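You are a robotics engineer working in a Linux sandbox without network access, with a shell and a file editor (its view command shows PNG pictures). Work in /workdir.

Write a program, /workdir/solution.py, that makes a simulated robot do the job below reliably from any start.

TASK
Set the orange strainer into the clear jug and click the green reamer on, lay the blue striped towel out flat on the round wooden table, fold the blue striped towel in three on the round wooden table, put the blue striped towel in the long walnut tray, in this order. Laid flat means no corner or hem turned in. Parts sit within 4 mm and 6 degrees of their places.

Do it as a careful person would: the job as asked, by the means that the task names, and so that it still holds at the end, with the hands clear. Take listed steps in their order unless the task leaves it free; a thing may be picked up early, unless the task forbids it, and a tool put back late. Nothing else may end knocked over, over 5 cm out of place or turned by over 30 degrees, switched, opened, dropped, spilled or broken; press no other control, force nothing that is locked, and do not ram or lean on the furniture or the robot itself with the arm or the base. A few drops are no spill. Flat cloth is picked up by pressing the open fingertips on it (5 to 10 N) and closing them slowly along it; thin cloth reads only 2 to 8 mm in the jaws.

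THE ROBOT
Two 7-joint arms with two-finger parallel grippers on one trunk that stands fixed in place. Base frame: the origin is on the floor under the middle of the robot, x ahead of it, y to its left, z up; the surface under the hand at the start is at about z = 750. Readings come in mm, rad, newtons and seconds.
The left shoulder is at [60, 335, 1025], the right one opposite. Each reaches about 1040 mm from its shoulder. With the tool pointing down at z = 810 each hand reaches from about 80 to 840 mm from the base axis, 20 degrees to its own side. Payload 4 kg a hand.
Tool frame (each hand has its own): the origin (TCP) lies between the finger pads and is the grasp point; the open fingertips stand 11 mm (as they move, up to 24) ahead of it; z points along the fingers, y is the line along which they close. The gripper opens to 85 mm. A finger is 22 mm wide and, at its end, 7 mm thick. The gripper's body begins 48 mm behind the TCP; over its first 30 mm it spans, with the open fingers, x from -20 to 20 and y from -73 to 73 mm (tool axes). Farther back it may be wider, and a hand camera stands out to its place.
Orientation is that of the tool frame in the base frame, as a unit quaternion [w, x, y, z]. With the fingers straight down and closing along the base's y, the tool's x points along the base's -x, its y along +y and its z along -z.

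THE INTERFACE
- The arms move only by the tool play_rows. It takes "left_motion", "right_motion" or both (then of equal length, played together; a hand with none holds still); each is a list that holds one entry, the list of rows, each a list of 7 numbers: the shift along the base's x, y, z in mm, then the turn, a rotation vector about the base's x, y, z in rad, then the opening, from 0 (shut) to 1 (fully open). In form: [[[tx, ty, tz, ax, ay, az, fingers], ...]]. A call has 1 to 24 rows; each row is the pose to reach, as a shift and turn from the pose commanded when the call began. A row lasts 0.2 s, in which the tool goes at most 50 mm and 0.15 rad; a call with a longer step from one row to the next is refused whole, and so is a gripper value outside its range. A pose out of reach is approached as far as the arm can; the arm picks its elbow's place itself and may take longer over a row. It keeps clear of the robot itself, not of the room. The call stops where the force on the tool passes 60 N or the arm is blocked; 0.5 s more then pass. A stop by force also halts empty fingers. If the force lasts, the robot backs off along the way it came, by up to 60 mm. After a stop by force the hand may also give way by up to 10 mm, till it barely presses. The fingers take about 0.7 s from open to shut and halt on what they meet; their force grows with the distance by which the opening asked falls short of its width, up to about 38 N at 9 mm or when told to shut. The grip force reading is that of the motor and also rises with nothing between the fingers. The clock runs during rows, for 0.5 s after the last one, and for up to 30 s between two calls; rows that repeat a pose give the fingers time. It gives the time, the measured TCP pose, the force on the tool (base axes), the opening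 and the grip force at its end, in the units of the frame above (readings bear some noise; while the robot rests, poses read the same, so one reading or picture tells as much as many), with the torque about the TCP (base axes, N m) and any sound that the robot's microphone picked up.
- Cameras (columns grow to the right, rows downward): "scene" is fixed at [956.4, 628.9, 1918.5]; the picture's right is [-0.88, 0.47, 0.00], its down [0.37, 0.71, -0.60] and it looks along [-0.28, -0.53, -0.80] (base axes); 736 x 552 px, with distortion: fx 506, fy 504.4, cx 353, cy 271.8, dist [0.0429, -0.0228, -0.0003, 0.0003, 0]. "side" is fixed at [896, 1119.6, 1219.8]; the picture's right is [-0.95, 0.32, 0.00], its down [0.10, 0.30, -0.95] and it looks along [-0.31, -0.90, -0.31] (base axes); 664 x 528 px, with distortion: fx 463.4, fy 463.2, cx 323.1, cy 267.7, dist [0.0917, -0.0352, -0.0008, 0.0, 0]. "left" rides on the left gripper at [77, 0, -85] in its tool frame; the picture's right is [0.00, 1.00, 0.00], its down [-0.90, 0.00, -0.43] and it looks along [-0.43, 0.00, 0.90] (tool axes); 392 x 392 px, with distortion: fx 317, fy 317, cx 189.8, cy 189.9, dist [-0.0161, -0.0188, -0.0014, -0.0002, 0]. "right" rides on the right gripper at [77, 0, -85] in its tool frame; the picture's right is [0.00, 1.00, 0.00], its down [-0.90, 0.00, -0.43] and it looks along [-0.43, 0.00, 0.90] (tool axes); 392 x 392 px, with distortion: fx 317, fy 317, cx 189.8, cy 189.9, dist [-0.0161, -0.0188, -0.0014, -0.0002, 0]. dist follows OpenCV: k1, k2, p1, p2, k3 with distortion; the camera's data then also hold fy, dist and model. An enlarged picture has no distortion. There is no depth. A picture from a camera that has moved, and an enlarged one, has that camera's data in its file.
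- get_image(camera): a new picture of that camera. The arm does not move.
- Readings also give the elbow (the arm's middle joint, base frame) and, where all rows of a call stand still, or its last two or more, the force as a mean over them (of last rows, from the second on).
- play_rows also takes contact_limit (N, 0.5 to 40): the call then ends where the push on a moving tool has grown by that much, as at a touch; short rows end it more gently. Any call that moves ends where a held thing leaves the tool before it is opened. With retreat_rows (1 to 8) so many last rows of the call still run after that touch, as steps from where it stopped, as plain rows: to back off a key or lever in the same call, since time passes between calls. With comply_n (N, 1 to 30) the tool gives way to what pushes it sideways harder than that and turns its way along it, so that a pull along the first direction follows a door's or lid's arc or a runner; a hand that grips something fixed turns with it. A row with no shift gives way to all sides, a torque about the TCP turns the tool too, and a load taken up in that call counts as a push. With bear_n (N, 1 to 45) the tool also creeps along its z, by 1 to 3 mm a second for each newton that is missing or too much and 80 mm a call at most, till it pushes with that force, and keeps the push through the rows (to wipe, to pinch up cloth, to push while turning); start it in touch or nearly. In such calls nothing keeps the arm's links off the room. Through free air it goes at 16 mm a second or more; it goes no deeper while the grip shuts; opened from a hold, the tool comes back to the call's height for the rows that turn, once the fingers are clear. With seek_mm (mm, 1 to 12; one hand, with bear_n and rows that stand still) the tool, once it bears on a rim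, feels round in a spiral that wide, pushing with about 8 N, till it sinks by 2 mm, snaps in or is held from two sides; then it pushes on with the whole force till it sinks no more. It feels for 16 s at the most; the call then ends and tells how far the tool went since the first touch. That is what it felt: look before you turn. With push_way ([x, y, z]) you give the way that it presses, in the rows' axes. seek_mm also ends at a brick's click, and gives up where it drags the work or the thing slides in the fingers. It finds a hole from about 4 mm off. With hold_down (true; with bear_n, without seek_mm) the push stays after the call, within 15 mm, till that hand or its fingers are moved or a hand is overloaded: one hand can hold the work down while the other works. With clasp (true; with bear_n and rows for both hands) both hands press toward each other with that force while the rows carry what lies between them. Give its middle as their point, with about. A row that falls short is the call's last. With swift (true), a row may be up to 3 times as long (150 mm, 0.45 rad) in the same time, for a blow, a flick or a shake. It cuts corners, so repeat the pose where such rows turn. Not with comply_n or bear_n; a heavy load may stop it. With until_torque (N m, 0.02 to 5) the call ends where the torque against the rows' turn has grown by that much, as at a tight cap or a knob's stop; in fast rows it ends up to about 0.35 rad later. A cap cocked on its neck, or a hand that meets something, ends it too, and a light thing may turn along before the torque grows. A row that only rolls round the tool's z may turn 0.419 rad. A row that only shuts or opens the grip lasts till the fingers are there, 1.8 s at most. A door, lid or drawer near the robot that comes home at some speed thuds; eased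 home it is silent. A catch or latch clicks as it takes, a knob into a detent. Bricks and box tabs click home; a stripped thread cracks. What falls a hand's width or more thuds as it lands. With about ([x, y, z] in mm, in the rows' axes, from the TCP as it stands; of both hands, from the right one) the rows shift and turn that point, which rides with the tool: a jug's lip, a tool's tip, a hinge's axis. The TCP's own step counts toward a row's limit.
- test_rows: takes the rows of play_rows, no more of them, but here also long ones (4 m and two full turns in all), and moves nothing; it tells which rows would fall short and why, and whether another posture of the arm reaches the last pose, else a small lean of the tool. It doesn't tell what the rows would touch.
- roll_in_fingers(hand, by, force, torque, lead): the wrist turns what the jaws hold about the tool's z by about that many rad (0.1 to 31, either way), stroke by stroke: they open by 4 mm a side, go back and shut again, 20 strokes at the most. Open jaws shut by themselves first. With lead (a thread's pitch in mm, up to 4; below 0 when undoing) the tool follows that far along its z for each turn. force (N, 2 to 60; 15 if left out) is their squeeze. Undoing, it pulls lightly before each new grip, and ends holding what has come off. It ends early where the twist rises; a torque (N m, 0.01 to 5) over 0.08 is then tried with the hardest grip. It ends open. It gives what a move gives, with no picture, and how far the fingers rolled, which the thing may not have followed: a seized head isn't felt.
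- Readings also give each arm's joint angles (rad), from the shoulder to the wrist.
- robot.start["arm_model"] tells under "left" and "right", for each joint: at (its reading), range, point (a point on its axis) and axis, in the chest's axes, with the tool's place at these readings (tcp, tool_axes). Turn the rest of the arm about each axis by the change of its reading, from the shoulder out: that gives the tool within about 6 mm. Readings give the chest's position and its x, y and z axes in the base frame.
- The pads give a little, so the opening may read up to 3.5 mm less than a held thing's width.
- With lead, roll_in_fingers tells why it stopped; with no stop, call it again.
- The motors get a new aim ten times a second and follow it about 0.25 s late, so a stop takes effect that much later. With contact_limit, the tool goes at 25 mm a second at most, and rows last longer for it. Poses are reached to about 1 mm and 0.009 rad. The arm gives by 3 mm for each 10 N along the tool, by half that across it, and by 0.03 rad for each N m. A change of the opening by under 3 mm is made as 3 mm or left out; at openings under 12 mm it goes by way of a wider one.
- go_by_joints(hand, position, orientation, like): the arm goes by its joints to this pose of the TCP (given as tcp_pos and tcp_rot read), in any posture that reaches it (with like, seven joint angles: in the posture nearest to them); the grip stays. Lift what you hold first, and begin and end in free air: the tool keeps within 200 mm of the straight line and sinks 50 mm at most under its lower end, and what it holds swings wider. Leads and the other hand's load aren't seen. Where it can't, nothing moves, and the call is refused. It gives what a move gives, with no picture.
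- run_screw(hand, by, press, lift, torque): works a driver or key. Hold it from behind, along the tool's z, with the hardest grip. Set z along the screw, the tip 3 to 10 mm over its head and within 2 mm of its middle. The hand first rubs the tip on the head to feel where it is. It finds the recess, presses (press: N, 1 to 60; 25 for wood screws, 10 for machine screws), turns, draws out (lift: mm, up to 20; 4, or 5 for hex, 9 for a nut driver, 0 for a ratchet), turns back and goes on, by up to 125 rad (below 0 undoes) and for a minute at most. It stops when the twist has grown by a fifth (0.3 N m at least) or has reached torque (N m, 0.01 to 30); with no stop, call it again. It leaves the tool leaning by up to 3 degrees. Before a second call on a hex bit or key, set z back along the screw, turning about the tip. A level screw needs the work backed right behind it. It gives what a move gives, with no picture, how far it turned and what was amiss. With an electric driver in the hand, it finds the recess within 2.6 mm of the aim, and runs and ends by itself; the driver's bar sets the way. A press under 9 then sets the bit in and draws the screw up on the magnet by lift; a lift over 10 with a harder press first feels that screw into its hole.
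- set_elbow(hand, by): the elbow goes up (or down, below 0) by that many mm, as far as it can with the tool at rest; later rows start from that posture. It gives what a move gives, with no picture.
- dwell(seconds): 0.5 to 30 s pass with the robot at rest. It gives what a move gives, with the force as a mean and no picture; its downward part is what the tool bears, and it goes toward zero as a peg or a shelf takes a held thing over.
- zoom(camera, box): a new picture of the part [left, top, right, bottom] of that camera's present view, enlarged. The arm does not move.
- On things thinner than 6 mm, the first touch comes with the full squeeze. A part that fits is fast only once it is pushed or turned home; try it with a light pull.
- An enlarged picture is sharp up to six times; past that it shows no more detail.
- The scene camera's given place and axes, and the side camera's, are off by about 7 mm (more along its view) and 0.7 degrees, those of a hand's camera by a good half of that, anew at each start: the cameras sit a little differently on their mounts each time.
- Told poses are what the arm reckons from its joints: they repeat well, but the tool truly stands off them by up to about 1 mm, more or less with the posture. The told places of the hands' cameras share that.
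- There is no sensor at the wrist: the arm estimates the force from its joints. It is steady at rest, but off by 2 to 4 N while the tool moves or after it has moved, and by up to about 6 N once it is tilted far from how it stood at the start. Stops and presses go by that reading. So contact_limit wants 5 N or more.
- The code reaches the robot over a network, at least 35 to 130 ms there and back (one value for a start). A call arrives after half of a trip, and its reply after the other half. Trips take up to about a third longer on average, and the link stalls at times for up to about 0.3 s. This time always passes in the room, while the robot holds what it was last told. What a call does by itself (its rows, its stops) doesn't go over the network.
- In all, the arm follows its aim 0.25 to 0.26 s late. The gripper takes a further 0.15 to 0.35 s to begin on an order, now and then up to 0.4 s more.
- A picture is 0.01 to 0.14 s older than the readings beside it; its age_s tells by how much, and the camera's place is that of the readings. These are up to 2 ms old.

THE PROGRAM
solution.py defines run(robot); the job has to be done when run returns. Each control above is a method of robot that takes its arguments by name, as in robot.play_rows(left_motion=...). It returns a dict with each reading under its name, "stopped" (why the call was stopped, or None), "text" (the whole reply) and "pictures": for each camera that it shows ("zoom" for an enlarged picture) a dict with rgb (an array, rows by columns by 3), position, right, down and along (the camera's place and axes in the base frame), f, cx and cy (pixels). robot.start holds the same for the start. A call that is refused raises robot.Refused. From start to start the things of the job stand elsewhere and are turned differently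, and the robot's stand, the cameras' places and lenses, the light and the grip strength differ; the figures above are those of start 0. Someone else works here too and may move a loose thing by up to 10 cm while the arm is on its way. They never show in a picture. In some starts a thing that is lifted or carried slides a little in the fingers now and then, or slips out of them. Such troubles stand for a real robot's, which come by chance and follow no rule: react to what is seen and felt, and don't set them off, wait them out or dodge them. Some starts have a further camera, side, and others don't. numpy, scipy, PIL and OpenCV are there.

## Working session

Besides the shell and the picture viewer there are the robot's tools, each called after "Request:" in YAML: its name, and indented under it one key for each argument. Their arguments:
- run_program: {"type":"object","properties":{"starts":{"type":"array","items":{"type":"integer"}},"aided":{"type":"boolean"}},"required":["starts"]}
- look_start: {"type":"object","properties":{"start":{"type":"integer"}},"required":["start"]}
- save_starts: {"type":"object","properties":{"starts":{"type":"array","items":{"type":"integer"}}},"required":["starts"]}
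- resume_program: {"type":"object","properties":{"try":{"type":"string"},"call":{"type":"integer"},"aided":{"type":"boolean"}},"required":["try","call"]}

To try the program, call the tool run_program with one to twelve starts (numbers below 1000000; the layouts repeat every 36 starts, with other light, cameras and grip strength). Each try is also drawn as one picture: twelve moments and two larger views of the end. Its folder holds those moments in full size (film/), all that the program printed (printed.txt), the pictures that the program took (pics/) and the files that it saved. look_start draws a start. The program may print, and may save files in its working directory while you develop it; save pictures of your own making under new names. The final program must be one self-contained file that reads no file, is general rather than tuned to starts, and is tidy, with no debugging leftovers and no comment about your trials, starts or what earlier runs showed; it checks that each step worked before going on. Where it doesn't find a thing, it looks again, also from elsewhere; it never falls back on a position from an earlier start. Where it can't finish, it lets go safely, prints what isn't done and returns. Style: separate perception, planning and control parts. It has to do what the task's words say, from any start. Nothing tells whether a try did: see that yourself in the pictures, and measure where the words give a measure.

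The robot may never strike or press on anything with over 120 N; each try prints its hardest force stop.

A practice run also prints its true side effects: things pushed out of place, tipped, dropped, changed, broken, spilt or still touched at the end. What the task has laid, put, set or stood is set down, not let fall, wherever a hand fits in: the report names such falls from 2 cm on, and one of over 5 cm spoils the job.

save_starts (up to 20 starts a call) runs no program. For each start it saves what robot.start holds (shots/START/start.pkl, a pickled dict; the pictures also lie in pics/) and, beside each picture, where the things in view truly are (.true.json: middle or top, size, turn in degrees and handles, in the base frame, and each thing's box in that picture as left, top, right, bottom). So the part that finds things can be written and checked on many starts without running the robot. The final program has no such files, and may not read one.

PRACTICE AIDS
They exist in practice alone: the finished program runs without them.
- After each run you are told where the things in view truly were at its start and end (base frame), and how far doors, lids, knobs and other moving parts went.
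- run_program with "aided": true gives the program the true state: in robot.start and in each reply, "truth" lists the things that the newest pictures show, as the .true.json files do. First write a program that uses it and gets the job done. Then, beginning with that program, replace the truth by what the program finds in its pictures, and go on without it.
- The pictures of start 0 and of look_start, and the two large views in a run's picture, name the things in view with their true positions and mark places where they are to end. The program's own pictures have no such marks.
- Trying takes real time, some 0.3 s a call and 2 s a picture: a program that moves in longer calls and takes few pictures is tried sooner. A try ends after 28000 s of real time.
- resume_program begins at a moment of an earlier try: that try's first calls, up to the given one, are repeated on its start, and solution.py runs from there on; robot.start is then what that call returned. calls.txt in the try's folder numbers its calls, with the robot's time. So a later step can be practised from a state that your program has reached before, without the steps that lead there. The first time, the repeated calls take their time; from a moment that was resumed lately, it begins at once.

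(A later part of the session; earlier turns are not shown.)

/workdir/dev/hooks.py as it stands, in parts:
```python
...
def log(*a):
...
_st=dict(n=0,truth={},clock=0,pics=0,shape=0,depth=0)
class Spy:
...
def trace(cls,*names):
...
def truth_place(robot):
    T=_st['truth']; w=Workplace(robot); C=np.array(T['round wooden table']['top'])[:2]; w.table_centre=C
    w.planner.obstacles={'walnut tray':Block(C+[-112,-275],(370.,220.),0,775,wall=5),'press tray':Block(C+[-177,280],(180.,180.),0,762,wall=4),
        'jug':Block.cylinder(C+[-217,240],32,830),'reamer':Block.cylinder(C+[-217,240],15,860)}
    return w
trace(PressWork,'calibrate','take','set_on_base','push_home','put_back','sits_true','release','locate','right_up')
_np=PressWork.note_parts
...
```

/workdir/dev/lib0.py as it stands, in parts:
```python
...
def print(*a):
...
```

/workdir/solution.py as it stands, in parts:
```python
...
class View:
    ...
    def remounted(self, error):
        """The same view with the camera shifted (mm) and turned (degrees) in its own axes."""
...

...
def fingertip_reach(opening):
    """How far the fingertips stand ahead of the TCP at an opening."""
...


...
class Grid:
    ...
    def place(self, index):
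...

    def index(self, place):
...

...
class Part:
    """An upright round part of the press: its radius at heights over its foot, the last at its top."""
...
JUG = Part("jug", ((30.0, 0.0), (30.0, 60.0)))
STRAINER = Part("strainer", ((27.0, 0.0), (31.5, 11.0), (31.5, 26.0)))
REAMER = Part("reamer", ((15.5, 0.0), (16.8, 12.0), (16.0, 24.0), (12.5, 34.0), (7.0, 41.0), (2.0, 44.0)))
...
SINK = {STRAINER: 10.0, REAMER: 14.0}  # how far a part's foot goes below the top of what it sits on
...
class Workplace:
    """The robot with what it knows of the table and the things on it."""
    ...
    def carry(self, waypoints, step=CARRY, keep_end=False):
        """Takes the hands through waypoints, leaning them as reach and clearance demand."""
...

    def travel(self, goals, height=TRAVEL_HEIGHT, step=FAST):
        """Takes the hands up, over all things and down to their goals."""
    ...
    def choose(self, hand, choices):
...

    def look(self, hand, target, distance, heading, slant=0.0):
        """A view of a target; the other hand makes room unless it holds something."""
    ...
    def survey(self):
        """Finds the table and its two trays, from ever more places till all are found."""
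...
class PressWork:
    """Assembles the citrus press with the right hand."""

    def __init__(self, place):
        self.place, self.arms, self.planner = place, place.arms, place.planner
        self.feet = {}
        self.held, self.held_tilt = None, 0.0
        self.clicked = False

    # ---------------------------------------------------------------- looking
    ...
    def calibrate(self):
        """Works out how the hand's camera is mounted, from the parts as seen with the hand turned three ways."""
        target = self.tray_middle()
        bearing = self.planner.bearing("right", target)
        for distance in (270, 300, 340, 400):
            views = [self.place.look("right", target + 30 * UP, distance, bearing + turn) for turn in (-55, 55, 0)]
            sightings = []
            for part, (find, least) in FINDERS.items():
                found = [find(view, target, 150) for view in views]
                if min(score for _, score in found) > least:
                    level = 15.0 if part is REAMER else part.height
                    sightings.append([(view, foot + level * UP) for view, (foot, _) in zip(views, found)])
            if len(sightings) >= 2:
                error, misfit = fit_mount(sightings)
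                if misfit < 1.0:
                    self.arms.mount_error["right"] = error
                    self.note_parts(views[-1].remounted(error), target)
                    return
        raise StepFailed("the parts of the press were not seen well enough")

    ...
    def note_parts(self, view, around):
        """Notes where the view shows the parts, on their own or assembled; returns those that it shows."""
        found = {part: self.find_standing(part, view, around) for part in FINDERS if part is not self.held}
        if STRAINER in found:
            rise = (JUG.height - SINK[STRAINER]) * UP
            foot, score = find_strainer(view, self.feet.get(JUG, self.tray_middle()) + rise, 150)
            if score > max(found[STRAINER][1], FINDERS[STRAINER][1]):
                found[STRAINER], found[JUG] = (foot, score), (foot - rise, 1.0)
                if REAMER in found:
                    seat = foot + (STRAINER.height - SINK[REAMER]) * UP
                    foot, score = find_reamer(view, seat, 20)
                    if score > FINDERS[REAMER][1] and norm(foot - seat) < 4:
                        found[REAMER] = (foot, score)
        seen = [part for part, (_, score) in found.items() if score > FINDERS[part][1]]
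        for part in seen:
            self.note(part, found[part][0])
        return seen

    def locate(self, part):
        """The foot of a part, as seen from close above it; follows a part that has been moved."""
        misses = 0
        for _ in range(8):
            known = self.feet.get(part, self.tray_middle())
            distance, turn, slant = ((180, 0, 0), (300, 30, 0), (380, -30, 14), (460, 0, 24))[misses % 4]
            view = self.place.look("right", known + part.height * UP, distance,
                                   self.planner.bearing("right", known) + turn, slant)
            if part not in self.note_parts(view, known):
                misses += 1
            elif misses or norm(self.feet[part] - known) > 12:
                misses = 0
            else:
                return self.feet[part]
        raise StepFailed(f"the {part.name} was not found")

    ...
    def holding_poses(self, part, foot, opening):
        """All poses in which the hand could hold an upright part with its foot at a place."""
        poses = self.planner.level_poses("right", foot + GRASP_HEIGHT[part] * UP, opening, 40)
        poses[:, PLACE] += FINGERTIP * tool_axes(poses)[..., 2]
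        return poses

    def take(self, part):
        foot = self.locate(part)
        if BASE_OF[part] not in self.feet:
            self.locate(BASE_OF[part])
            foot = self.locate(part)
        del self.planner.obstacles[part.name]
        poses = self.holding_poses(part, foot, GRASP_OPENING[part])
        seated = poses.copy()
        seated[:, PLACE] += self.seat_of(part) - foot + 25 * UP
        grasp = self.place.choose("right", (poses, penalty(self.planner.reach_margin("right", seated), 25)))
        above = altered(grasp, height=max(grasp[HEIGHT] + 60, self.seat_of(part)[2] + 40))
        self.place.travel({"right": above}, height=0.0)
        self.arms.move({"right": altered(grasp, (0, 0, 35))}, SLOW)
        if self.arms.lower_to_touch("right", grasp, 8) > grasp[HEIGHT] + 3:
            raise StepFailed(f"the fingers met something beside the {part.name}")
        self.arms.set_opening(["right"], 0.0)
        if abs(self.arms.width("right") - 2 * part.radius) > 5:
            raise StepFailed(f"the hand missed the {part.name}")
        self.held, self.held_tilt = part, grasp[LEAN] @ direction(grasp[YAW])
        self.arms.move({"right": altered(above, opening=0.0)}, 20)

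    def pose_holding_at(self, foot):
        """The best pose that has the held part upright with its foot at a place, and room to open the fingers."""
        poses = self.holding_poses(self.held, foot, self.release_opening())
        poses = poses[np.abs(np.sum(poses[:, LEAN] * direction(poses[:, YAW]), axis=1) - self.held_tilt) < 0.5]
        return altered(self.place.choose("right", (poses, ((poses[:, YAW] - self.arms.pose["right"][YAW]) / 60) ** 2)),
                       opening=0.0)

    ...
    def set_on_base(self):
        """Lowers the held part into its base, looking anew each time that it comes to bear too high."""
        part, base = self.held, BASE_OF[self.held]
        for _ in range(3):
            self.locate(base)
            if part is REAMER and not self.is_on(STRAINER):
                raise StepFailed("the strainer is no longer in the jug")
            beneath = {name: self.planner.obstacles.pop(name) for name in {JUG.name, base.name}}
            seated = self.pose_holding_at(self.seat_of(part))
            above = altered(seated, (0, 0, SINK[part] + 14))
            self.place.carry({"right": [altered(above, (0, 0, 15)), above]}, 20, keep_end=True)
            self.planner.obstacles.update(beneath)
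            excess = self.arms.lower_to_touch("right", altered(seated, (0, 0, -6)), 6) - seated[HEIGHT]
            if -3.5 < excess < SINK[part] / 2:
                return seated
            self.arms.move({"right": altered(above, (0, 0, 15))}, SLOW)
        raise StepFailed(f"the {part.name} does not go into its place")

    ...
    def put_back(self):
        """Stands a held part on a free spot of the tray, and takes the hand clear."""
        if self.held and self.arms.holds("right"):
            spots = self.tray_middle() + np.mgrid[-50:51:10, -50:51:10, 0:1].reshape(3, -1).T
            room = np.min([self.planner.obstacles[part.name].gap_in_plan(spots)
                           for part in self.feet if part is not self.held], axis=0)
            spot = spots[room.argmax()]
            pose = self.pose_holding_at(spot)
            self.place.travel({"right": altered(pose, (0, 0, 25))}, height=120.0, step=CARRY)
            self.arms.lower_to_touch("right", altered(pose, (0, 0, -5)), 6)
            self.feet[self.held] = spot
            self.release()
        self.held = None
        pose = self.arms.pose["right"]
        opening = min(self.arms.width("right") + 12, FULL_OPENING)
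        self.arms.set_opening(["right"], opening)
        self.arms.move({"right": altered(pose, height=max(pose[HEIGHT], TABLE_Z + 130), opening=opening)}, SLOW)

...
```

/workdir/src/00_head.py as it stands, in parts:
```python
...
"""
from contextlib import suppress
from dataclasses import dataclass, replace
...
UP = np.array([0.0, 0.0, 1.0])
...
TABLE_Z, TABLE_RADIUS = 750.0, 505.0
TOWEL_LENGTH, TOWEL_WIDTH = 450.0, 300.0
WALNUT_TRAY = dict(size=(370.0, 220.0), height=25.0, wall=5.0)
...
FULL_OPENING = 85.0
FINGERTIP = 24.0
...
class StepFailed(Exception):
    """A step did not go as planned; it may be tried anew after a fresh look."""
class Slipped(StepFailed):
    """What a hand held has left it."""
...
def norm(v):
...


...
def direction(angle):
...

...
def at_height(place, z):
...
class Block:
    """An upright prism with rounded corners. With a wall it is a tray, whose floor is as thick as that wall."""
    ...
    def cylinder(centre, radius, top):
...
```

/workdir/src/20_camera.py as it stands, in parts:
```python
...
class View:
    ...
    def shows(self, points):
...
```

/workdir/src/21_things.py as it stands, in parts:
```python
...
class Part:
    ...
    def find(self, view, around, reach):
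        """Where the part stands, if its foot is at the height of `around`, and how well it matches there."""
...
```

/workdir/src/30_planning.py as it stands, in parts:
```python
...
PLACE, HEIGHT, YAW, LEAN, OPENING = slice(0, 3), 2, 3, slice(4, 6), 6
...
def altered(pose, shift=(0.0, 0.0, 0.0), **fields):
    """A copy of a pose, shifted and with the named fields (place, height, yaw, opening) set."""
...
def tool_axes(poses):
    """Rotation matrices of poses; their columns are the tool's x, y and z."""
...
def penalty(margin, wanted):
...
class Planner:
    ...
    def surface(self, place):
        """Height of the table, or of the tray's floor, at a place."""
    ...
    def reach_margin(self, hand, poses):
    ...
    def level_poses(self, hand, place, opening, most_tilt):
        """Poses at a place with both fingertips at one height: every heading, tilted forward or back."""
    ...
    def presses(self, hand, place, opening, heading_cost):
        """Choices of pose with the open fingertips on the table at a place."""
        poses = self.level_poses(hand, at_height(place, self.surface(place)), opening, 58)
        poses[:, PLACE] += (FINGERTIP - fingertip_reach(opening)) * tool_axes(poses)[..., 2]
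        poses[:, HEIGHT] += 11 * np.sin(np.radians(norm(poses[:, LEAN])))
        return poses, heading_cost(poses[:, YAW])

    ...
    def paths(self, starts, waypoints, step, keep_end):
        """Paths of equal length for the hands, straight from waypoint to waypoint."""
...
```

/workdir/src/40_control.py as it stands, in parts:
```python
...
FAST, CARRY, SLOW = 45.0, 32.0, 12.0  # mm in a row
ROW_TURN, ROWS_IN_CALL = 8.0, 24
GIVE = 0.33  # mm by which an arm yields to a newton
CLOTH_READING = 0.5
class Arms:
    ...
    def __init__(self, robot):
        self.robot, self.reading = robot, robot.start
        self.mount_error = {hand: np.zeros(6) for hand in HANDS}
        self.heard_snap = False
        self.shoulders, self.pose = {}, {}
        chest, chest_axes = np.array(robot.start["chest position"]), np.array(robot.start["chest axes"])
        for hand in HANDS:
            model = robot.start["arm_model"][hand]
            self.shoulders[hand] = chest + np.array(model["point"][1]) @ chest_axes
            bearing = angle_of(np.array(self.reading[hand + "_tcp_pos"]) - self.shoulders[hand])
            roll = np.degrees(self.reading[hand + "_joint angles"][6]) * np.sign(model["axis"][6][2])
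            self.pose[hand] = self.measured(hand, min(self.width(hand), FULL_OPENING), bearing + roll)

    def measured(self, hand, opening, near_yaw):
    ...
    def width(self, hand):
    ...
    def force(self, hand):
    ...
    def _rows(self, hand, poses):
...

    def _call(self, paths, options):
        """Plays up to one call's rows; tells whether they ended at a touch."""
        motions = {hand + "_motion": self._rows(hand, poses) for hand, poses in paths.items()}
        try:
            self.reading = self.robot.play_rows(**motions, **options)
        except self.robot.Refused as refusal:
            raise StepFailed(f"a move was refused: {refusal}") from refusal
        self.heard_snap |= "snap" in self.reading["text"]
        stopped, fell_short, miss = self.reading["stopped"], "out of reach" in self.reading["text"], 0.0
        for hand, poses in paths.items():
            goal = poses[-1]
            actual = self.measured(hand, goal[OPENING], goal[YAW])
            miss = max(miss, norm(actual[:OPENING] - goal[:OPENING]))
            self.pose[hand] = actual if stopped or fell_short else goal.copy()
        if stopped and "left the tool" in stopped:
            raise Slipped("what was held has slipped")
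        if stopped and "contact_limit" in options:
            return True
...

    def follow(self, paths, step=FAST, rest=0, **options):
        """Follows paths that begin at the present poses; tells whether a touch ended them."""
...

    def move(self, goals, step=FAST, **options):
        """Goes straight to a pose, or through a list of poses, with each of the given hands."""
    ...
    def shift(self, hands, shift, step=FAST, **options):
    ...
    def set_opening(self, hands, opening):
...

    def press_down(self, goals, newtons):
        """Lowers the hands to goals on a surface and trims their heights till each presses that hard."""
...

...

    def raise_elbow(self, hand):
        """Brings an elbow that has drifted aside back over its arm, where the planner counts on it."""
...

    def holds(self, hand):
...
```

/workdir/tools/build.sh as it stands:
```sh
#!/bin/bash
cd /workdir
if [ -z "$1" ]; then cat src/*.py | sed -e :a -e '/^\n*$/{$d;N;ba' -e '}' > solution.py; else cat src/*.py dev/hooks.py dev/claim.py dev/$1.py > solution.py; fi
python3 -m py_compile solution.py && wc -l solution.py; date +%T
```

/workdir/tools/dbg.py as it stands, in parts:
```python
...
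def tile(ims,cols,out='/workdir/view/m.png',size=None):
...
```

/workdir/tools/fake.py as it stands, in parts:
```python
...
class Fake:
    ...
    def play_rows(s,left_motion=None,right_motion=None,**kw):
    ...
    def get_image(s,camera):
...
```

```bash
cd /workdir && cat > src/52_press.py <<'EOF'
PARTS = (JUG, STRAINER, REAMER)
BASE_OF = {STRAINER: JUG, REAMER: STRAINER}
GRIP_HEIGHT = {STRAINER: 10.0, REAMER: 16.0}  # of the lowest fingertip over a part's foot
GRASP_OPENING = {STRAINER: FULL_OPENING, REAMER: 54.0}
CLICK_FORCE = 32.0


class PressWork:
    """Assembles the citrus press with the right hand."""

    def __init__(self, place):
        self.place, self.arms, self.planner = place, place.arms, place.planner
        self.feet = {}
        self.held, self.held_tilt = None, 0.0

    # ---------------------------------------------------------------- looking

    def tray_middle(self):
        middle = self.planner.obstacles["press tray"].centre
        return at_height(middle, self.planner.surface(middle))

    def calibrate(self):
        """Works out how the hand's camera is mounted, from the parts as seen from several sides and distances."""
        target = self.tray_middle()
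        bearing = self.planner.bearing("right", target)
        for nearest in (290, 330, 370):
            views = [self.place.look("right", target + 30 * UP, nearest + farther, bearing + turn, slant)
                     for farther, turn, slant in ((170, 0, 0), (0, -55, 0), (0, 55, 0), (0, 0, 22), (-30, 0, 0))]
            sightings = []
            for part in PARTS:
                found = [self.find_standing(part, view, target, 150) for view in views]
                seen = {number: foot + SEEN_AT[part] * UP for number, (foot, score) in enumerate(found)
                        if score > part.least_score}
                if len(seen) >= 3 and np.ptp(list(seen.values()), axis=0).max() < 20:
                    sightings.append(seen)
            if len(sightings) >= 2:
                error, misfit = fit_mount(views, sightings)
                if misfit < 1.0:
                    self.arms.mount_error["right"] = error
                    for view in views:
                        self.note_parts(view.remounted(error), target, 150)
                    return
        raise StepFailed("the parts of the press were not seen well enough")

    def seat_of(self, part):
        base = BASE_OF[part]
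        return self.feet[base] + (base.height - SINK[part]) * UP

    def is_on(self, part):
        return part in self.feet and self.feet[part][2] > TABLE_Z + 30

    def note(self, part, foot):
        self.feet[part] = foot
        self.planner.obstacles[part.name] = Block.cylinder(foot, part.radius, foot[2] + part.height)

    def find_standing(self, part, view, around, reach, rise=0.0):
        """A part whose foot is at a height over the tray or the table, and its score."""
        foot, score = part.find(view, at_height(around, self.planner.surface(around) + rise), reach)
        if foot[2] != self.planner.surface(foot) + rise:
            foot, score = part.find(view, at_height(foot, self.planner.surface(foot) + rise), 10)
        return foot, score

    def note_parts(self, view, around, reach):
        """Notes where the view shows the parts, on their own or assembled; returns those that it shows."""
        found = {part: self.find_standing(part, view, around, reach) for part in PARTS if part is not self.held}
        if STRAINER in found:
            rise = JUG.height - SINK[STRAINER]
            foot, score = self.find_standing(STRAINER, view, around, reach, rise)
            if score > max(found[STRAINER][1], STRAINER.least_score):
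                found[STRAINER], found[JUG] = (foot, score), (foot - rise * UP, 1.0)
                if REAMER in found:
                    seat = foot + (STRAINER.height - SINK[REAMER]) * UP
                    foot, score = REAMER.find(view, seat, 10)
                    if norm(foot - seat) < 20:
                        found[REAMER] = (foot, score)
        seen = [part for part, (_, score) in found.items() if score > part.least_score]
        for part in seen:
            self.note(part, found[part][0])
        return seen

    def locate(self, part):
        """The foot of a part, as seen from close above it; follows a part that has been moved."""
        sights, misses = ((170, 0, 0), (260, 35, 10), (340, -35, 16), (460, 0, 0), (460, 0, 24)), 0
        for _ in range(8):
            known = self.feet.get(part, self.tray_middle())
            distance, turn, slant = sights[misses]
            view = self.place.look("right", known + part.height * UP, distance,
                                   self.planner.bearing("right", known) + turn, slant)
            if part not in self.note_parts(view, known, 0.7 * distance):
                misses += 1
            elif misses > 1 or norm(self.feet[part] - known) > 12:
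                misses = 0
            else:
                return self.feet[part]
            if misses == len(sights):
                break
        raise StepFailed(f"the {part.name} was not found upright")

    # ---------------------------------------------------------------- handling

    @contextmanager
    def touching(self, *parts):
        """Lets the planner bring the hand to parts that it otherwise keeps clear of."""
        blocks = {part.name: self.planner.obstacles.pop(part.name)
                  for part in parts if part.name in self.planner.obstacles}
        try:
            yield
        finally:
            self.planner.obstacles.update(blocks)

    def holding_poses(self, part, foot, opening):
        """All poses in which the hand could hold an upright part with its foot at a place."""
        poses = self.planner.level_poses("right", foot, opening, 40)
        tilt = np.radians(norm(poses[:, LEAN]))
        poses[:, HEIGHT] += GRIP_HEIGHT[part] + 11 * np.sin(tilt) + 8 * np.cos(tilt)
        poses[:, PLACE] += (8 + FINGERTIP - fingertip_reach(2 * part.radius)) * tool_axes(poses)[..., 2]
        return poses

    def lift(self, rise):
        self.arms.shift(["right"], (0, 0, rise), SLOW)
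        self.arms.adopt_reading("right")

    def take(self, part):
        """Grips a part in a way that also serves at its seat, and lifts it over the height of that seat."""
        foot, seat = self.feet[part], self.seat_of(part)
        with self.touching(part):
            poses = self.holding_poses(part, foot, GRASP_OPENING[part])
            at_seat = penalty(self.planner.reach_margin("right", self.holding_poses(part, seat + 30 * UP, 0)), 25)
            turn = (poses[:, YAW] - self.planner.bearing("right", foot)) / 90
            grasp = self.place.choose("right", (poses, at_seat + turn ** 2))
            above = altered(grasp, (0, 0, max(seat[2] - foot[2], 0) + SINK[part] + 20))
            self.place.travel({"right": above}, height=0.0)
        self.arms.move({"right": altered(grasp, (0, 0, part.height + 5))}, SLOW)
        if self.arms.lower_to_touch("right", grasp, 7) > grasp[HEIGHT] + 3:
            raise StepFailed(f"the fingers met something beside the {part.name}")
        self.arms.set_opening(["right"], 0.0)
        if abs(self.arms.width("right") - 2 * part.radius) > 5:
            raise StepFailed(f"the hand missed the {part.name}")
        self.held, self.held_tilt = part, grasp[LEAN] @ direction(grasp[YAW])
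        del self.planner.obstacles[part.name]
        self.arms.move({"right": altered(above, opening=0.0)}, 20)

    def pose_holding_at(self, foot):
        """The best pose that has the held part upright with its foot at a place, and room to open the fingers."""
        poses = self.holding_poses(self.held, foot, self.release_opening())
        poses = poses[np.abs(np.sum(poses[:, LEAN] * direction(poses[:, YAW]), axis=1) - self.held_tilt) < 0.5]
        turn = (poses[:, YAW] - self.arms.pose["right"][YAW]) / 60
        return altered(self.place.choose("right", (poses, turn ** 2)), opening=0.0)

    def release_opening(self):
        return 2 * self.held.radius + 11

    def release(self, foot):
        self.arms.set_opening(["right"], self.release_opening())
        self.note(self.held, foot)
        self.held = None
        self.lift(55)

    def set_on_base(self):
        """Lowers the held part into its base, and feels round for the opening if it comes to bear on the rim."""
        part = self.held
        self.locate(BASE_OF[part])
        if part is REAMER and not self.is_on(STRAINER):
            raise StepFailed("the strainer is no longer in the jug")
        with self.touching(JUG, BASE_OF[part]):
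            seated = self.pose_holding_at(self.seat_of(part))
            above = altered(seated, (0, 0, SINK[part] + 14))
            self.place.carry({"right": [altered(above, (0, 0, 12)), above]}, 20, keep_end=True)
        excess = self.arms.lower_to_touch("right", altered(seated, (0, 0, -10)), 6) - seated[HEIGHT]
        if SINK[part] / 2 < excess < SINK[part] + 8:
            excess = self.arms.bear("right", 10, seek_mm=5) - seated[HEIGHT]
        if not -4 < excess <= SINK[part] / 2:
            self.lift(SINK[part] + 25)
            raise StepFailed(f"the {part.name} does not go into its place")

    def put_back(self):
        """Stands a held part on a free spot of the tray, and takes the hand clear."""
        if self.held and self.arms.holds("right"):
            spots = self.tray_middle() + np.mgrid[-50:51:10, -50:51:10, 0:1].reshape(3, -1).T
            room = np.min([norm(spots[:, :2] - self.feet[part][:2]) for part in self.feet if part is not self.held],
                          axis=0)
            for spot in spots[np.argsort(np.abs(room - 95))]:
                with suppress(StepFailed):
                    pose = self.pose_holding_at(spot)
                    break
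            else:
                raise StepFailed(f"there is no room to put the {self.held.name} down")
            self.place.travel({"right": altered(pose, (0, 0, 25))}, height=125.0, step=CARRY)
            self.arms.lower_to_touch("right", altered(pose, (0, 0, -10)), 6)
            self.release(spot)
        elif self.held:
            below = self.arms.pose["right"][:2]
            self.feet[self.held], self.held = at_height(below, self.planner.surface(below)), None
        self.arms.set_opening(["right"], min(self.arms.width("right") + 11, FULL_OPENING))
        self.lift(max(TABLE_Z + 130 - self.arms.pose["right"][HEIGHT], 1.0))

    # ---------------------------------------------------------------- the steps

    def mount(self, part):
        if BASE_OF[part] not in self.feet:
            self.locate(BASE_OF[part])
            self.locate(part)
        self.take(part)
        self.set_on_base()
        self.arms.heard_click = False
        if part is REAMER:
            self.arms.bear("right", CLICK_FORCE)
        self.release(self.seat_of(part))

    def press_reamer_down(self):
        """Presses on the reamer's tip with the shut fingers, which leave it free to find its own middle."""
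        if norm(self.feet[REAMER] - self.seat_of(REAMER)) > 4:
            return self.mount(REAMER)
        with self.touching(REAMER):
            poses = self.planner.level_poses("right", self.feet[REAMER] + REAMER.height * UP, 0.0, 30)
            on_top = self.place.choose("right", (poses, ((poses[:, YAW] - self.arms.pose["right"][YAW]) / 60) ** 2))
            self.place.travel({"right": altered(on_top, (0, 0, 22))}, height=0.0)
        if abs(self.arms.lower_to_touch("right", altered(on_top, (0, 0, -10)), 6) - on_top[HEIGHT]) < 7:
            self.arms.bear("right", CLICK_FORCE + 6)
        self.lift(40)

    def next_step(self):
        """Looks at the press and does what is next; tells whether it was already complete."""
        self.locate(STRAINER)
        if not self.is_on(STRAINER):
            self.mount(STRAINER)
            return False
        self.locate(REAMER)
        if not self.is_on(REAMER):
            self.mount(REAMER)
        elif not self.arms.heard_click:
            self.press_reamer_down()
        else:
            return True
        return False

    def assemble(self):
        self.calibrate()
        for _ in range(9):
            try:
                if self.next_step():
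                    return
            except StepFailed as failure:
                report(failure)
                self.put_back()
        raise StepFailed("no click was heard" if self.is_on(REAMER) else "its parts would not go together")


EOF
python3 - <<'EOF'
import re
s=open('/workdir/src/40_control.py').read()
s=s.replace("GIVE = 0.33  # mm by which an arm yields to a newton","GIVE = 0.7  # mm by which the commanded pose must pass a surface for each newton")
s=s.replace("self.heard_snap = False","self.heard_click = False")
a=s.index('    def _call'); b=s.index('    def follow')
s=s[:a]+'''    def _play(self, paths, options):
        motions = {hand + "_motion": self._rows(hand, poses) for hand, poses in paths.items()}
        try:
            self.reading = self.robot.play_rows(**motions, **options)
        except self.robot.Refused as refusal:
            raise StepFailed(f"a move was refused: {refusal}") from refusal
        for sound in re.findall(r"\\b(snap|pop)\\b", self.reading["text"].partition("heard")[2]):
            self.heard_click = sound == "snap"
        return self.reading["stopped"] or ""

    def _call(self, paths, options):
        """Plays up to one call's rows; tells whether they ended at a touch."""
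        stopped = self._play(paths, options)
        fell_short, miss = "out of reach" in self.reading["text"], 0.0
        for hand, poses in paths.items():
            goal = poses[-1]
            actual = self.measured(hand, goal[OPENING], goal[YAW])
            miss = max(miss, norm(actual[:OPENING] - goal[:OPENING]))
            self.pose[hand] = actual if stopped or fell_short else goal.copy()
        if "left the tool" in stopped:
            raise Slipped("what was held has slipped")
        if stopped and "contact_limit" in options:
            return True
        if stopped or miss > (6 if fell_short else 20):
            raise StepFailed(stopped or "an arm fell short of its path")
        return False

'''+s[b:]
a=s.index('    def press_down'); b=s.index('    def raise_elbow')
s=s[:a]+'''    def adopt_reading(self, hand):
        """Takes the measured pose of a hand in free air for its commanded one."""
        self.pose[hand] = self.measured(hand, self.pose[hand][OPENING], self.pose[hand][YAW])

    def press_down(self, goals, newtons):
        """Lowers the hands to goals on a surface and trims their heights till each presses that hard."""
        free = {hand: self.force(hand)[2] for hand in goals}
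        self.move({hand: altered(goal, (0, 0, -GIVE * newtons)) for hand, goal in goals.items()},
                  step=4, contact_limit=newtons + 4)
        for _ in range(3):
            missing = {hand: newtons - (self.force(hand)[2] - free[hand]) for hand in goals}
            trims = {hand: altered(self.pose[hand], (0, 0, -0.8 * GIVE * lack))
                     for hand, lack in missing.items() if not -5 < lack < 2.5}
            if not trims:
                return
            self.move(trims)

    def lower_to_touch(self, hand, goal, newtons):
        """Lowers a hand toward a goal till it sinks no more; returns the height that it got to."""
        height = np.inf
        while self.move({hand: goal}, step=2, contact_limit=newtons) and self.pose[hand][HEIGHT] < height - 1:
            height = self.pose[hand][HEIGHT]
        return self.measured(hand, 0, 0)[HEIGHT]

    def bear(self, hand, newtons, **seeking):
        """Pushes straight down that hard and eases off again; returns the height that the hand got to."""
        stopped = self._play({hand: np.tile(self.pose[hand], (12, 1))},
                             dict(bear_n=newtons, push_way=[0, 0, -1], **seeking))
        self.adopt_reading(hand)
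        if "left the tool" in stopped:
            raise Slipped("what was held has slipped")
        reached = self.pose[hand]
        if not stopped:
            self.pose[hand] = altered(reached, (0, 0, -GIVE * self.force(hand)[2]))
            self.move({hand: reached}, SLOW)
        return reached[HEIGHT]

'''+s[b:]
open('/workdir/src/40_control.py','w').write(s)
s=open('/workdir/src/00_head.py').read()
s=s.replace("from contextlib import suppress","import re\nfrom contextlib import contextmanager, suppress")
open('/workdir/src/00_head.py','w').write(s)
s=open('/workdir/src/30_planning.py').read()
s=s.replace("poses = self.level_poses(hand, at_height(place, self.surface(place)), opening, 58)","poses = self.level_poses(hand, at_height(place, self.surface(place) + CLOTH_THICKNESS), opening, 58)")
open('/workdir/src/30_planning.py','w').write(s)
s=open('/workdir/src/00_head.py').read()
s=s.replace("TOWEL_LENGTH, TOWEL_WIDTH = 450.0, 300.0","TOWEL_LENGTH, TOWEL_WIDTH, CLOTH_THICKNESS = 450.0, 300.0, 2.5")
open('/workdir/src/00_head.py','w').write(s)
s=open('/workdir/dev/hooks.py').read()
a=s.index("trace(PressWork"); 
s=s[:a]+'''trace(PressWork,'calibrate','take','set_on_base','press_reamer_down','put_back','release','locate','right_up')
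_np=PressWork.note_parts
def _note_parts(self,view,*a):
    seen=_np(self,view,*a); T=_st['truth']; N={JUG:'press jug',STRAINER:'press strainer',REAMER:'reamer'}
    log('   parts',*['%s %s%s'%(p.name[0],self.feet[p],(' e%s'%(self.feet[p]+UP*p.height/2-T[N[p]]['centre']) if N[p] in T else '')) for p in seen],'|',_st.pop('scores',''))
    return seen
PressWork.note_parts=_note_parts
_pf=Part.find
def _find(self,*a):
    r=_pf(self,*a); _st['scores']=_st.get('scores','')+' %s%.2f'%(self.name[0],r[1]); return r
Part.find=_find
_fm=fit_mount
def fit_mount(v,s):
    r=_fm(v,s); log('   mount',r[0],'%.2f'%r[1],[len(x) for x in s],_st.pop('scores','')); return r
def report(f): log('FAILED',f); print('Trying anew:',f)
'''
open('/workdir/dev/hooks.py','w').write(s)
EOF
cat > dev/p1.py <<'EOF'
def run(robot):
    robot=Spy(robot); w=Workplace(robot); w.survey()
    log('table',w.table_centre,[(k,b.centre-w.table_centre,b.angle) for k,b in w.planner.obstacles.items()])
    try: PressWork(w).assemble(); log('PRESS DONE')
    except StepFailed as e: print('not done',e)
    robot.get_image(camera='scene')
EOF
tools/build.sh p1; python3 -m pyflakes solution.py 2>/dev/null | head
```

```text
1653 solution.py
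17:49:53
```

Request:
run_program:
  starts: [24,29,13,4,7,12,37,60,65,75,88,107]
  aided: true

```text
start 24: the program ran to its end; ended at 83 s after 39 calls; force stops 0; side effects: none; picture: runs/039_start24/film.png
truly, at the start (base frame, mm): press jug middle [666.0, 59.0, 784.0], turned -90.0 degrees; press strainer middle [751.0, 59.0, 767.0], turned -90.0 degrees; reamer middle [706.0, 144.0, 776.0], turned -90.0 degrees; blue striped towel middle [636.0, -168.0, 770.0], its own corners [[526.0, -125.0, 756.0], [535.0, -233.0, 753.0], [664.0, -195.0, 780.0], [733.0, -105.0, 751.0]], 24% lying open; round wooden table top [883.0, -181.0, 750.0], turned -90.0 degrees; long walnut tray inside top [771.0, -456.0, 755.0], turned -90.0 degrees; press tray middle [706.0, 99.0, 756.0], turned -90.0 degrees
truly, at the end (base frame, mm): press jug middle [666.0, 59.0, 784.0], turned -90.0 degrees; press strainer middle [751.0, 59.0, 767.0], turned -90.0 degrees; reamer middle [706.0, 144.0, 776.0], turned -90.0 degrees; blue striped towel middle [636.0, -168.0, 770.0], its own corners [[526.0, -125.0, 756.0], [535.0, -233.0, 753.0], [664.0, -195.0, 780.0], [733.0, -105.0, 751.0]], 24% lying open; round wooden table top [883.0, -181.0, 750.0], turned -90.0 degrees; long walnut tray inside top [771.0, -456.0, 755.0], turned -90.0 degrees; press tray middle [706.0, 99.0, 756.0], turned -90.0 degrees
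not done the parts of the press were not seen well enough

start 29: the program ran to its end; ended at 112 s after 56 calls; force stops 0; side effects: none; picture: runs/039_start29/film.png
truly, at the start (base frame, mm): press jug middle [516.0, 9.0, 784.0], turned -90.0 degrees; press strainer middle [601.0, 9.0, 767.0], turned -90.0 degrees; reamer middle [556.0, 94.0, 776.0], turned -90.0 degrees; blue striped towel middle [486.0, -218.0, 770.0], its own corners [[376.0, -175.0, 756.0], [385.0, -283.0, 753.0], [514.0, -245.0, 780.0], [583.0, -155.0, 751.0]], 24% lying open; round wooden table top [733.0, -231.0, 750.0], turned -90.0 degrees; long walnut tray inside top [621.0, -506.0, 755.0], turned -90.0 degrees; press tray middle [556.0, 49.0, 756.0], turned -90.0 degrees; long walnut tray middle [621.0, -506.0, 762.0], turned -90.0 degrees
truly, at the end (base frame, mm): press jug middle [515.0, 6.0, 784.0], turned -90.0 degrees; press strainer middle [515.0, 6.0, 817.0], turned -80.0 degrees; reamer middle [515.0, 6.0, 838.0], turned -99.0 degrees; blue striped towel middle [486.0, -218.0, 770.0], its own corners [[376.0, -175.0, 756.0], [385.0, -283.0, 753.0], [514.0, -245.0, 780.0], [583.0, -155.0, 751.0]], 24% lying open; round wooden table top [733.0, -231.0, 750.0], turned -90.0 degrees; long walnut tray inside top [621.0, -506.0, 755.0], turned -90.0 degrees; press tray middle [556.0, 49.0, 756.0], turned -90.0 degrees

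start 13: the program ran to its end; ended at 112 s after 56 calls; force stops 0; side effects: none; picture: runs/039_start13/film.png
truly, at the start (base frame, mm): press jug middle [666.0, 9.0, 784.0], turned -90.0 degrees; press strainer middle [751.0, 9.0, 767.0], turned -90.0 degrees; reamer middle [706.0, 94.0, 776.0], turned -90.0 degrees; blue striped towel middle [636.0, -218.0, 770.0], its own corners [[526.0, -175.0, 756.0], [535.0, -283.0, 753.0], [664.0, -245.0, 780.0], [733.0, -155.0, 751.0]], 24% lying open; round wooden table top [883.0, -231.0, 750.0], turned -90.0 degrees; long walnut tray inside top [771.0, -506.0, 755.0], turned -90.0 degrees
truly, at the end (base frame, mm): press jug middle [669.0, 11.0, 784.0], turned -90.0 degrees; press strainer middle [668.0, 10.0, 817.0], turned -87.0 degrees; reamer middle [668.0, 10.0, 838.0], turned -119.0 degrees; blue striped towel middle [636.0, -218.0, 770.0], its own corners [[526.0, -175.0, 756.0], [535.0, -283.0, 753.0], [664.0, -245.0, 780.0], [733.0, -155.0, 751.0]], 24% lying open; round wooden table top [883.0, -231.0, 750.0], turned -90.0 degrees; long walnut tray inside top [771.0, -506.0, 755.0], turned -90.0 degrees; press tray middle [706.0, 49.0, 756.0], turned -90.0 degrees

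start 4: the program ran to its end; ended at 110 s after 56 calls; force stops 0; side effects: none; picture: runs/039_start4/film.png
truly, at the start (base frame, mm): press jug middle [666.0, 9.0, 784.0], turned -90.0 degrees; press strainer middle [751.0, 9.0, 767.0], turned -90.0 degrees; reamer middle [706.0, 94.0, 776.0], turned -90.0 degrees; blue striped towel middle [636.0, -218.0, 770.0], its own corners [[526.0, -175.0, 756.0], [535.0, -283.0, 753.0], [664.0, -245.0, 780.0], [733.0, -155.0, 751.0]], 24% lying open; round wooden table top [883.0, -231.0, 750.0], turned -90.0 degrees; long walnut tray inside top [771.0, -506.0, 755.0], turned -90.0 degrees; press tray middle [706.0, 49.0, 756.0], turned -90.0 degrees
truly, at the end (base frame, mm): press jug middle [670.0, 11.0, 784.0], turned -90.0 degrees; press strainer middle [670.0, 10.0, 817.0], turned -87.0 degrees; reamer middle [670.0, 10.0, 838.0], turned -104.0 degrees; blue striped towel middle [636.0, -218.0, 770.0], its own corners [[526.0, -175.0, 756.0], [535.0, -283.0, 753.0], [664.0, -245.0, 780.0], [733.0, -155.0, 751.0]], 24% lying open; round wooden table top [883.0, -231.0, 750.0], turned -90.0 degrees; long walnut tray inside top [771.0, -506.0, 755.0], turned -90.0 degrees; press tray middle [706.0, 49.0, 756.0], turned -90.0 degrees

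start 7: the program ran to its end; ended at 112 s after 57 calls; force stops 0; side effects: none; picture: runs/039_start7/film.png
truly, at the start (base frame, mm): press jug middle [566.0, 9.0, 784.0], turned -90.0 degrees; press strainer middle [651.0, 9.0, 767.0], turned -90.0 degrees; reamer middle [606.0, 94.0, 776.0], turned -90.0 degrees; blue striped towel middle [536.0, -218.0, 770.0], its own corners [[426.0, -175.0, 756.0], [435.0, -283.0, 753.0], [564.0, -245.0, 780.0], [633.0, -155.0, 751.0]], 24% lying open; round wooden table top [783.0, -231.0, 750.0], turned -90.0 degrees; long walnut tray inside top [671.0, -506.0, 755.0], turned -90.0 degrees; press tray middle [606.0, 49.0, 756.0], turned -90.0 degrees
truly, at the end (base frame, mm): press jug middle [568.0, 11.0, 784.0], turned -90.0 degrees; press strainer middle [567.0, 11.0, 817.0], turned -96.0 degrees; reamer middle [567.0, 11.0, 838.0], turned -119.0 degrees; blue striped towel middle [536.0, -218.0, 770.0], its own corners [[426.0, -175.0, 756.0], [435.0, -283.0, 753.0], [564.0, -245.0, 780.0], [633.0, -155.0, 751.0]], 24% lying open; round wooden table top [783.0, -231.0, 750.0], turned -90.0 degrees; long walnut tray inside top [671.0, -506.0, 755.0], turned -90.0 degrees; press tray middle [606.0, 49.0, 756.0], turned -90.0 degrees

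start 12: the program ran to its end; ended at 166 s after 82 calls; force stops 0; side effects: none; picture: runs/039_start12/film.png
truly, at the start (base frame, mm): press jug middle [616.0, -141.0, 784.0], turned -90.0 degrees; press strainer middle [701.0, -141.0, 767.0], turned -90.0 degrees; reamer middle [656.0, -56.0, 776.0], turned -90.0 degrees; blue striped towel middle [586.0, -368.0, 770.0], its own corners [[476.0, -325.0, 756.0], [485.0, -433.0, 753.0], [614.0, -395.0, 780.0], [683.0, -305.0, 751.0]], 24% lying open; round wooden table top [833.0, -381.0, 750.0], turned -90.0 degrees; long walnut tray inside top [721.0, -656.0, 755.0], turned -90.0 degrees; press tray middle [656.0, -101.0, 756.0], turned -90.0 degrees
truly, at the end (base frame, mm): press jug middle [626.0, -111.0, 784.0], turned -88.0 degrees; press strainer middle [626.0, -110.0, 817.0], turned -110.0 degrees; reamer middle [626.0, -110.0, 838.0], turned -138.0 degrees; blue striped towel middle [586.0, -368.0, 770.0], its own corners [[476.0, -325.0, 756.0], [485.0, -433.0, 753.0], [614.0, -395.0, 780.0], [683.0, -305.0, 751.0]], 24% lying open; round wooden table top [833.0, -381.0, 750.0], turned -90.0 degrees; long walnut tray inside top [721.0, -656.0, 755.0], turned -90.0 degrees; press tray middle [656.0, -101.0, 756.0], turned -90.0 degrees; checked napkin middle [348.0, 536.0, 619.0], its own corners [[449.0, 600.0, 601.0], [445.0, 515.0, 601.0], [367.0, 398.0, 601.0], [273.0, 579.0, 605.0]], 29% lying open

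start 37: the program ran to its end; ended at 206 s after 95 calls; force stops 0; side effects: none; picture: runs/039_start37/film.png
truly, at the start (base frame, mm): press jug middle [516.0, 59.0, 784.0], turned -90.0 degrees; press strainer middle [601.0, 59.0, 767.0], turned -90.0 degrees; reamer middle [556.0, 144.0, 776.0], turned -90.0 degrees; blue striped towel middle [486.0, -168.0, 770.0], its own corners [[376.0, -125.0, 756.0], [385.0, -233.0, 753.0], [514.0, -195.0, 780.0], [583.0, -105.0, 751.0]], 24% lying open; round wooden table top [733.0, -181.0, 750.0], turned -90.0 degrees; long walnut tray inside top [621.0, -456.0, 755.0], turned -90.0 degrees; press tray middle [556.0, 99.0, 756.0], turned -90.0 degrees
truly, at the end (base frame, mm): press jug middle [515.0, 49.0, 784.0], turned -87.0 degrees; press strainer middle [514.0, 49.0, 817.0], turned -73.0 degrees; reamer middle [514.0, 49.0, 838.0], turned -105.0 degrees; blue striped towel middle [486.0, -168.0, 770.0], its own corners [[376.0, -125.0, 756.0], [385.0, -233.0, 753.0], [514.0, -195.0, 780.0], [583.0, -105.0, 751.0]], 24% lying open; round wooden table top [733.0, -181.0, 750.0], turned -90.0 degrees; long walnut tray inside top [621.0, -456.0, 755.0], turned -90.0 degrees; press tray middle [556.0, 99.0, 756.0], turned -90.0 degrees
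Trying anew: the reamer does not go into its place
Trying anew: what was held has slipped

start 60: the program ran to its end; ended at 106 s after 56 calls; force stops 0; side effects: none; picture: runs/039_start60/film.png
truly, at the start (base frame, mm): press jug middle [666.0, 59.0, 784.0], turned -90.0 degrees; press strainer middle [751.0, 59.0, 767.0], turned -90.0 degrees; reamer middle [706.0, 144.0, 776.0], turned -90.0 degrees; blue striped towel middle [636.0, -168.0, 770.0], its own corners [[526.0, -125.0, 756.0], [535.0, -233.0, 753.0], [664.0, -195.0, 780.0], [733.0, -105.0, 751.0]], 24% lying open; round wooden table top [883.0, -181.0, 750.0], turned -90.0 degrees; long walnut tray inside top [771.0, -456.0, 755.0], turned -90.0 degrees; press tray middle [706.0, 99.0, 756.0], turned -90.0 degrees
truly, at the end (base frame, mm): press jug middle [669.0, 60.0, 784.0], turned -90.0 degrees; press strainer middle [669.0, 59.0, 817.0], turned -81.0 degrees; reamer middle [669.0, 59.0, 838.0], turned -104.0 degrees; blue striped towel middle [636.0, -168.0, 770.0], its own corners [[526.0, -125.0, 756.0], [535.0, -233.0, 753.0], [664.0, -195.0, 780.0], [733.0, -105.0, 751.0]], 24% lying open; round wooden table top [883.0, -181.0, 750.0], turned -90.0 degrees; long walnut tray inside top [771.0, -456.0, 755.0], turned -90.0 degrees; press tray middle [706.0, 99.0, 756.0], turned -90.0 degrees

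start 65: the program ran to its end; ended at 87 s after 42 calls; force stops 0; side effects: none; picture: runs/039_start65/film.png
truly, at the start (base frame, mm): press jug middle [516.0, 9.0, 784.0], turned -90.0 degrees; press strainer middle [601.0, 9.0, 767.0], turned -90.0 degrees; reamer middle [556.0, 94.0, 776.0], turned -90.0 degrees; blue striped towel middle [486.0, -218.0, 770.0], its own corners [[376.0, -175.0, 756.0], [385.0, -283.0, 753.0], [514.0, -245.0, 780.0], [583.0, -155.0, 751.0]], 24% lying open; round wooden table top [733.0, -231.0, 750.0], turned -90.0 degrees; long walnut tray inside top [621.0, -506.0, 755.0], turned -90.0 degrees; press tray middle [556.0, 49.0, 756.0], turned -90.0 degrees
truly, at the end (base frame, mm): press jug middle [516.0, 9.0, 784.0], turned -90.0 degrees; press strainer middle [601.0, 9.0, 767.0], turned -90.0 degrees; reamer middle [556.0, 94.0, 776.0], turned -90.0 degrees; blue striped towel middle [486.0, -218.0, 770.0], its own corners [[376.0, -175.0, 756.0], [385.0, -283.0, 753.0], [514.0, -245.0, 780.0], [583.0, -155.0, 751.0]], 24% lying open; round wooden table top [733.0, -231.0, 750.0], turned -90.0 degrees; long walnut tray inside top [621.0, -506.0, 755.0], turned -90.0 degrees; press tray middle [556.0, 49.0, 756.0], turned -90.0 degrees
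not done the parts of the press were not seen well enough

start 75: the program ran to its end; ended at 86 s after 41 calls; force stops 0; side effects: none; picture: runs/039_start75/film.png
truly, at the start (base frame, mm): press jug middle [616.0, -91.0, 784.0], turned -90.0 degrees; press strainer middle [701.0, -91.0, 767.0], turned -90.0 degrees; reamer middle [656.0, -6.0, 776.0], turned -90.0 degrees; blue striped towel middle [586.0, -318.0, 770.0], its own corners [[476.0, -275.0, 756.0], [485.0, -383.0, 753.0], [614.0, -345.0, 780.0], [683.0, -255.0, 751.0]], 24% lying open; round wooden table top [833.0, -331.0, 750.0], turned -90.0 degrees; long walnut tray inside top [721.0, -606.0, 755.0], turned -90.0 degrees; press tray middle [656.0, -51.0, 756.0], turned -90.0 degrees
truly, at the end (base frame, mm): press jug middle [616.0, -91.0, 784.0], turned -90.0 degrees; press strainer middle [701.0, -91.0, 767.0], turned -90.0 degrees; reamer middle [656.0, -6.0, 776.0], turned -90.0 degrees; blue striped towel middle [586.0, -318.0, 770.0], its own corners [[476.0, -275.0, 756.0], [485.0, -383.0, 753.0], [614.0, -345.0, 780.0], [683.0, -255.0, 751.0]], 24% lying open; round wooden table top [833.0, -331.0, 750.0], turned -90.0 degrees; long walnut tray inside top [721.0, -606.0, 755.0], turned -90.0 degrees; press tray middle [656.0, -51.0, 756.0], turned -90.0 degrees; checked napkin middle [348.0, 586.0, 619.0], its own corners [[449.0, 650.0, 601.0], [445.0, 565.0, 601.0], [367.0, 448.0, 601.0], [273.0, 629.0, 605.0]], 29% lying open
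not done the parts of the press were not seen well enough

start 88: the program ran to its end; ended at 91 s after 42 calls; force stops 0; side effects: none; picture: runs/039_start88/film.png
truly, at the start (base frame, mm): press jug middle [616.0, -141.0, 784.0], turned -90.0 degrees; press strainer middle [701.0, -141.0, 767.0], turned -90.0 degrees; reamer middle [656.0, -56.0, 776.0], turned -90.0 degrees; blue striped towel middle [586.0, -368.0, 770.0], its own corners [[476.0, -325.0, 756.0], [485.0, -433.0, 753.0], [614.0, -395.0, 780.0], [683.0, -305.0, 751.0]], 24% lying open; round wooden table top [833.0, -381.0, 750.0], turned -90.0 degrees; long walnut tray inside top [721.0, -656.0, 755.0], turned -90.0 degrees; press tray middle [656.0, -101.0, 756.0], turned -90.0 degrees
truly, at the end (base frame, mm): press jug middle [616.0, -141.0, 784.0], turned -90.0 degrees; press strainer middle [701.0, -141.0, 767.0], turned -90.0 degrees; reamer middle [656.0, -56.0, 776.0], turned -90.0 degrees; blue striped towel middle [586.0, -368.0, 770.0], its own corners [[476.0, -325.0, 756.0], [485.0, -433.0, 753.0], [614.0, -395.0, 780.0], [683.0, -305.0, 751.0]], 24% lying open; round wooden table top [833.0, -381.0, 750.0], turned -90.0 degrees; long walnut tray inside top [721.0, -656.0, 755.0], turned -90.0 degrees; press tray middle [656.0, -101.0, 756.0], turned -90.0 degrees; checked napkin middle [348.0, 536.0, 619.0], its own corners [[449.0, 600.0, 601.0], [445.0, 515.0, 601.0], [367.0, 398.0, 601.0], [273.0, 579.0, 605.0]], 29% lying open
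not done the parts of the press were not seen well enough

start 107: the program ran to its end; ended at 136 s after 68 calls; force stops 0; side effects: none; picture: runs/039_start107/film.png
truly, at the start (base frame, mm): press jug middle [616.0, -141.0, 784.0], turned -90.0 degrees; press strainer middle [701.0, -141.0, 767.0], turned -90.0 degrees; reamer middle [656.0, -56.0, 776.0], turned -90.0 degrees; blue striped towel middle [586.0, -368.0, 770.0], its own corners [[476.0, -325.0, 756.0], [485.0, -433.0, 753.0], [614.0, -395.0, 780.0], [683.0, -305.0, 751.0]], 24% lying open; round wooden table top [833.0, -381.0, 750.0], turned -90.0 degrees; long walnut tray inside top [721.0, -656.0, 755.0], turned -90.0 degrees; press tray middle [656.0, -101.0, 756.0], turned -90.0 degrees
truly, at the end (base frame, mm): press jug middle [616.0, -139.0, 784.0], turned -91.0 degrees; press strainer middle [616.0, -139.0, 817.0], turned -74.0 degrees; reamer middle [616.0, -139.0, 838.0], turned -126.0 degrees; blue striped towel middle [586.0, -368.0, 770.0], its own corners [[476.0, -325.0, 756.0], [485.0, -433.0, 753.0], [614.0, -395.0, 780.0], [683.0, -305.0, 751.0]], 24% lying open; round wooden table top [833.0, -381.0, 750.0], turned -90.0 degrees; long walnut tray inside top [721.0, -656.0, 755.0], turned -90.0 degrees; press tray middle [656.0, -101.0, 756.0], turned -90.0 degrees; checked napkin middle [348.0, 536.0, 619.0], its own corners [[449.0, 600.0, 601.0], [445.0, 515.0, 601.0], [367.0, 398.0, 601.0], [273.0, 579.0, 605.0]], 29% lying open
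Trying anew: the hand missed the strainer
```

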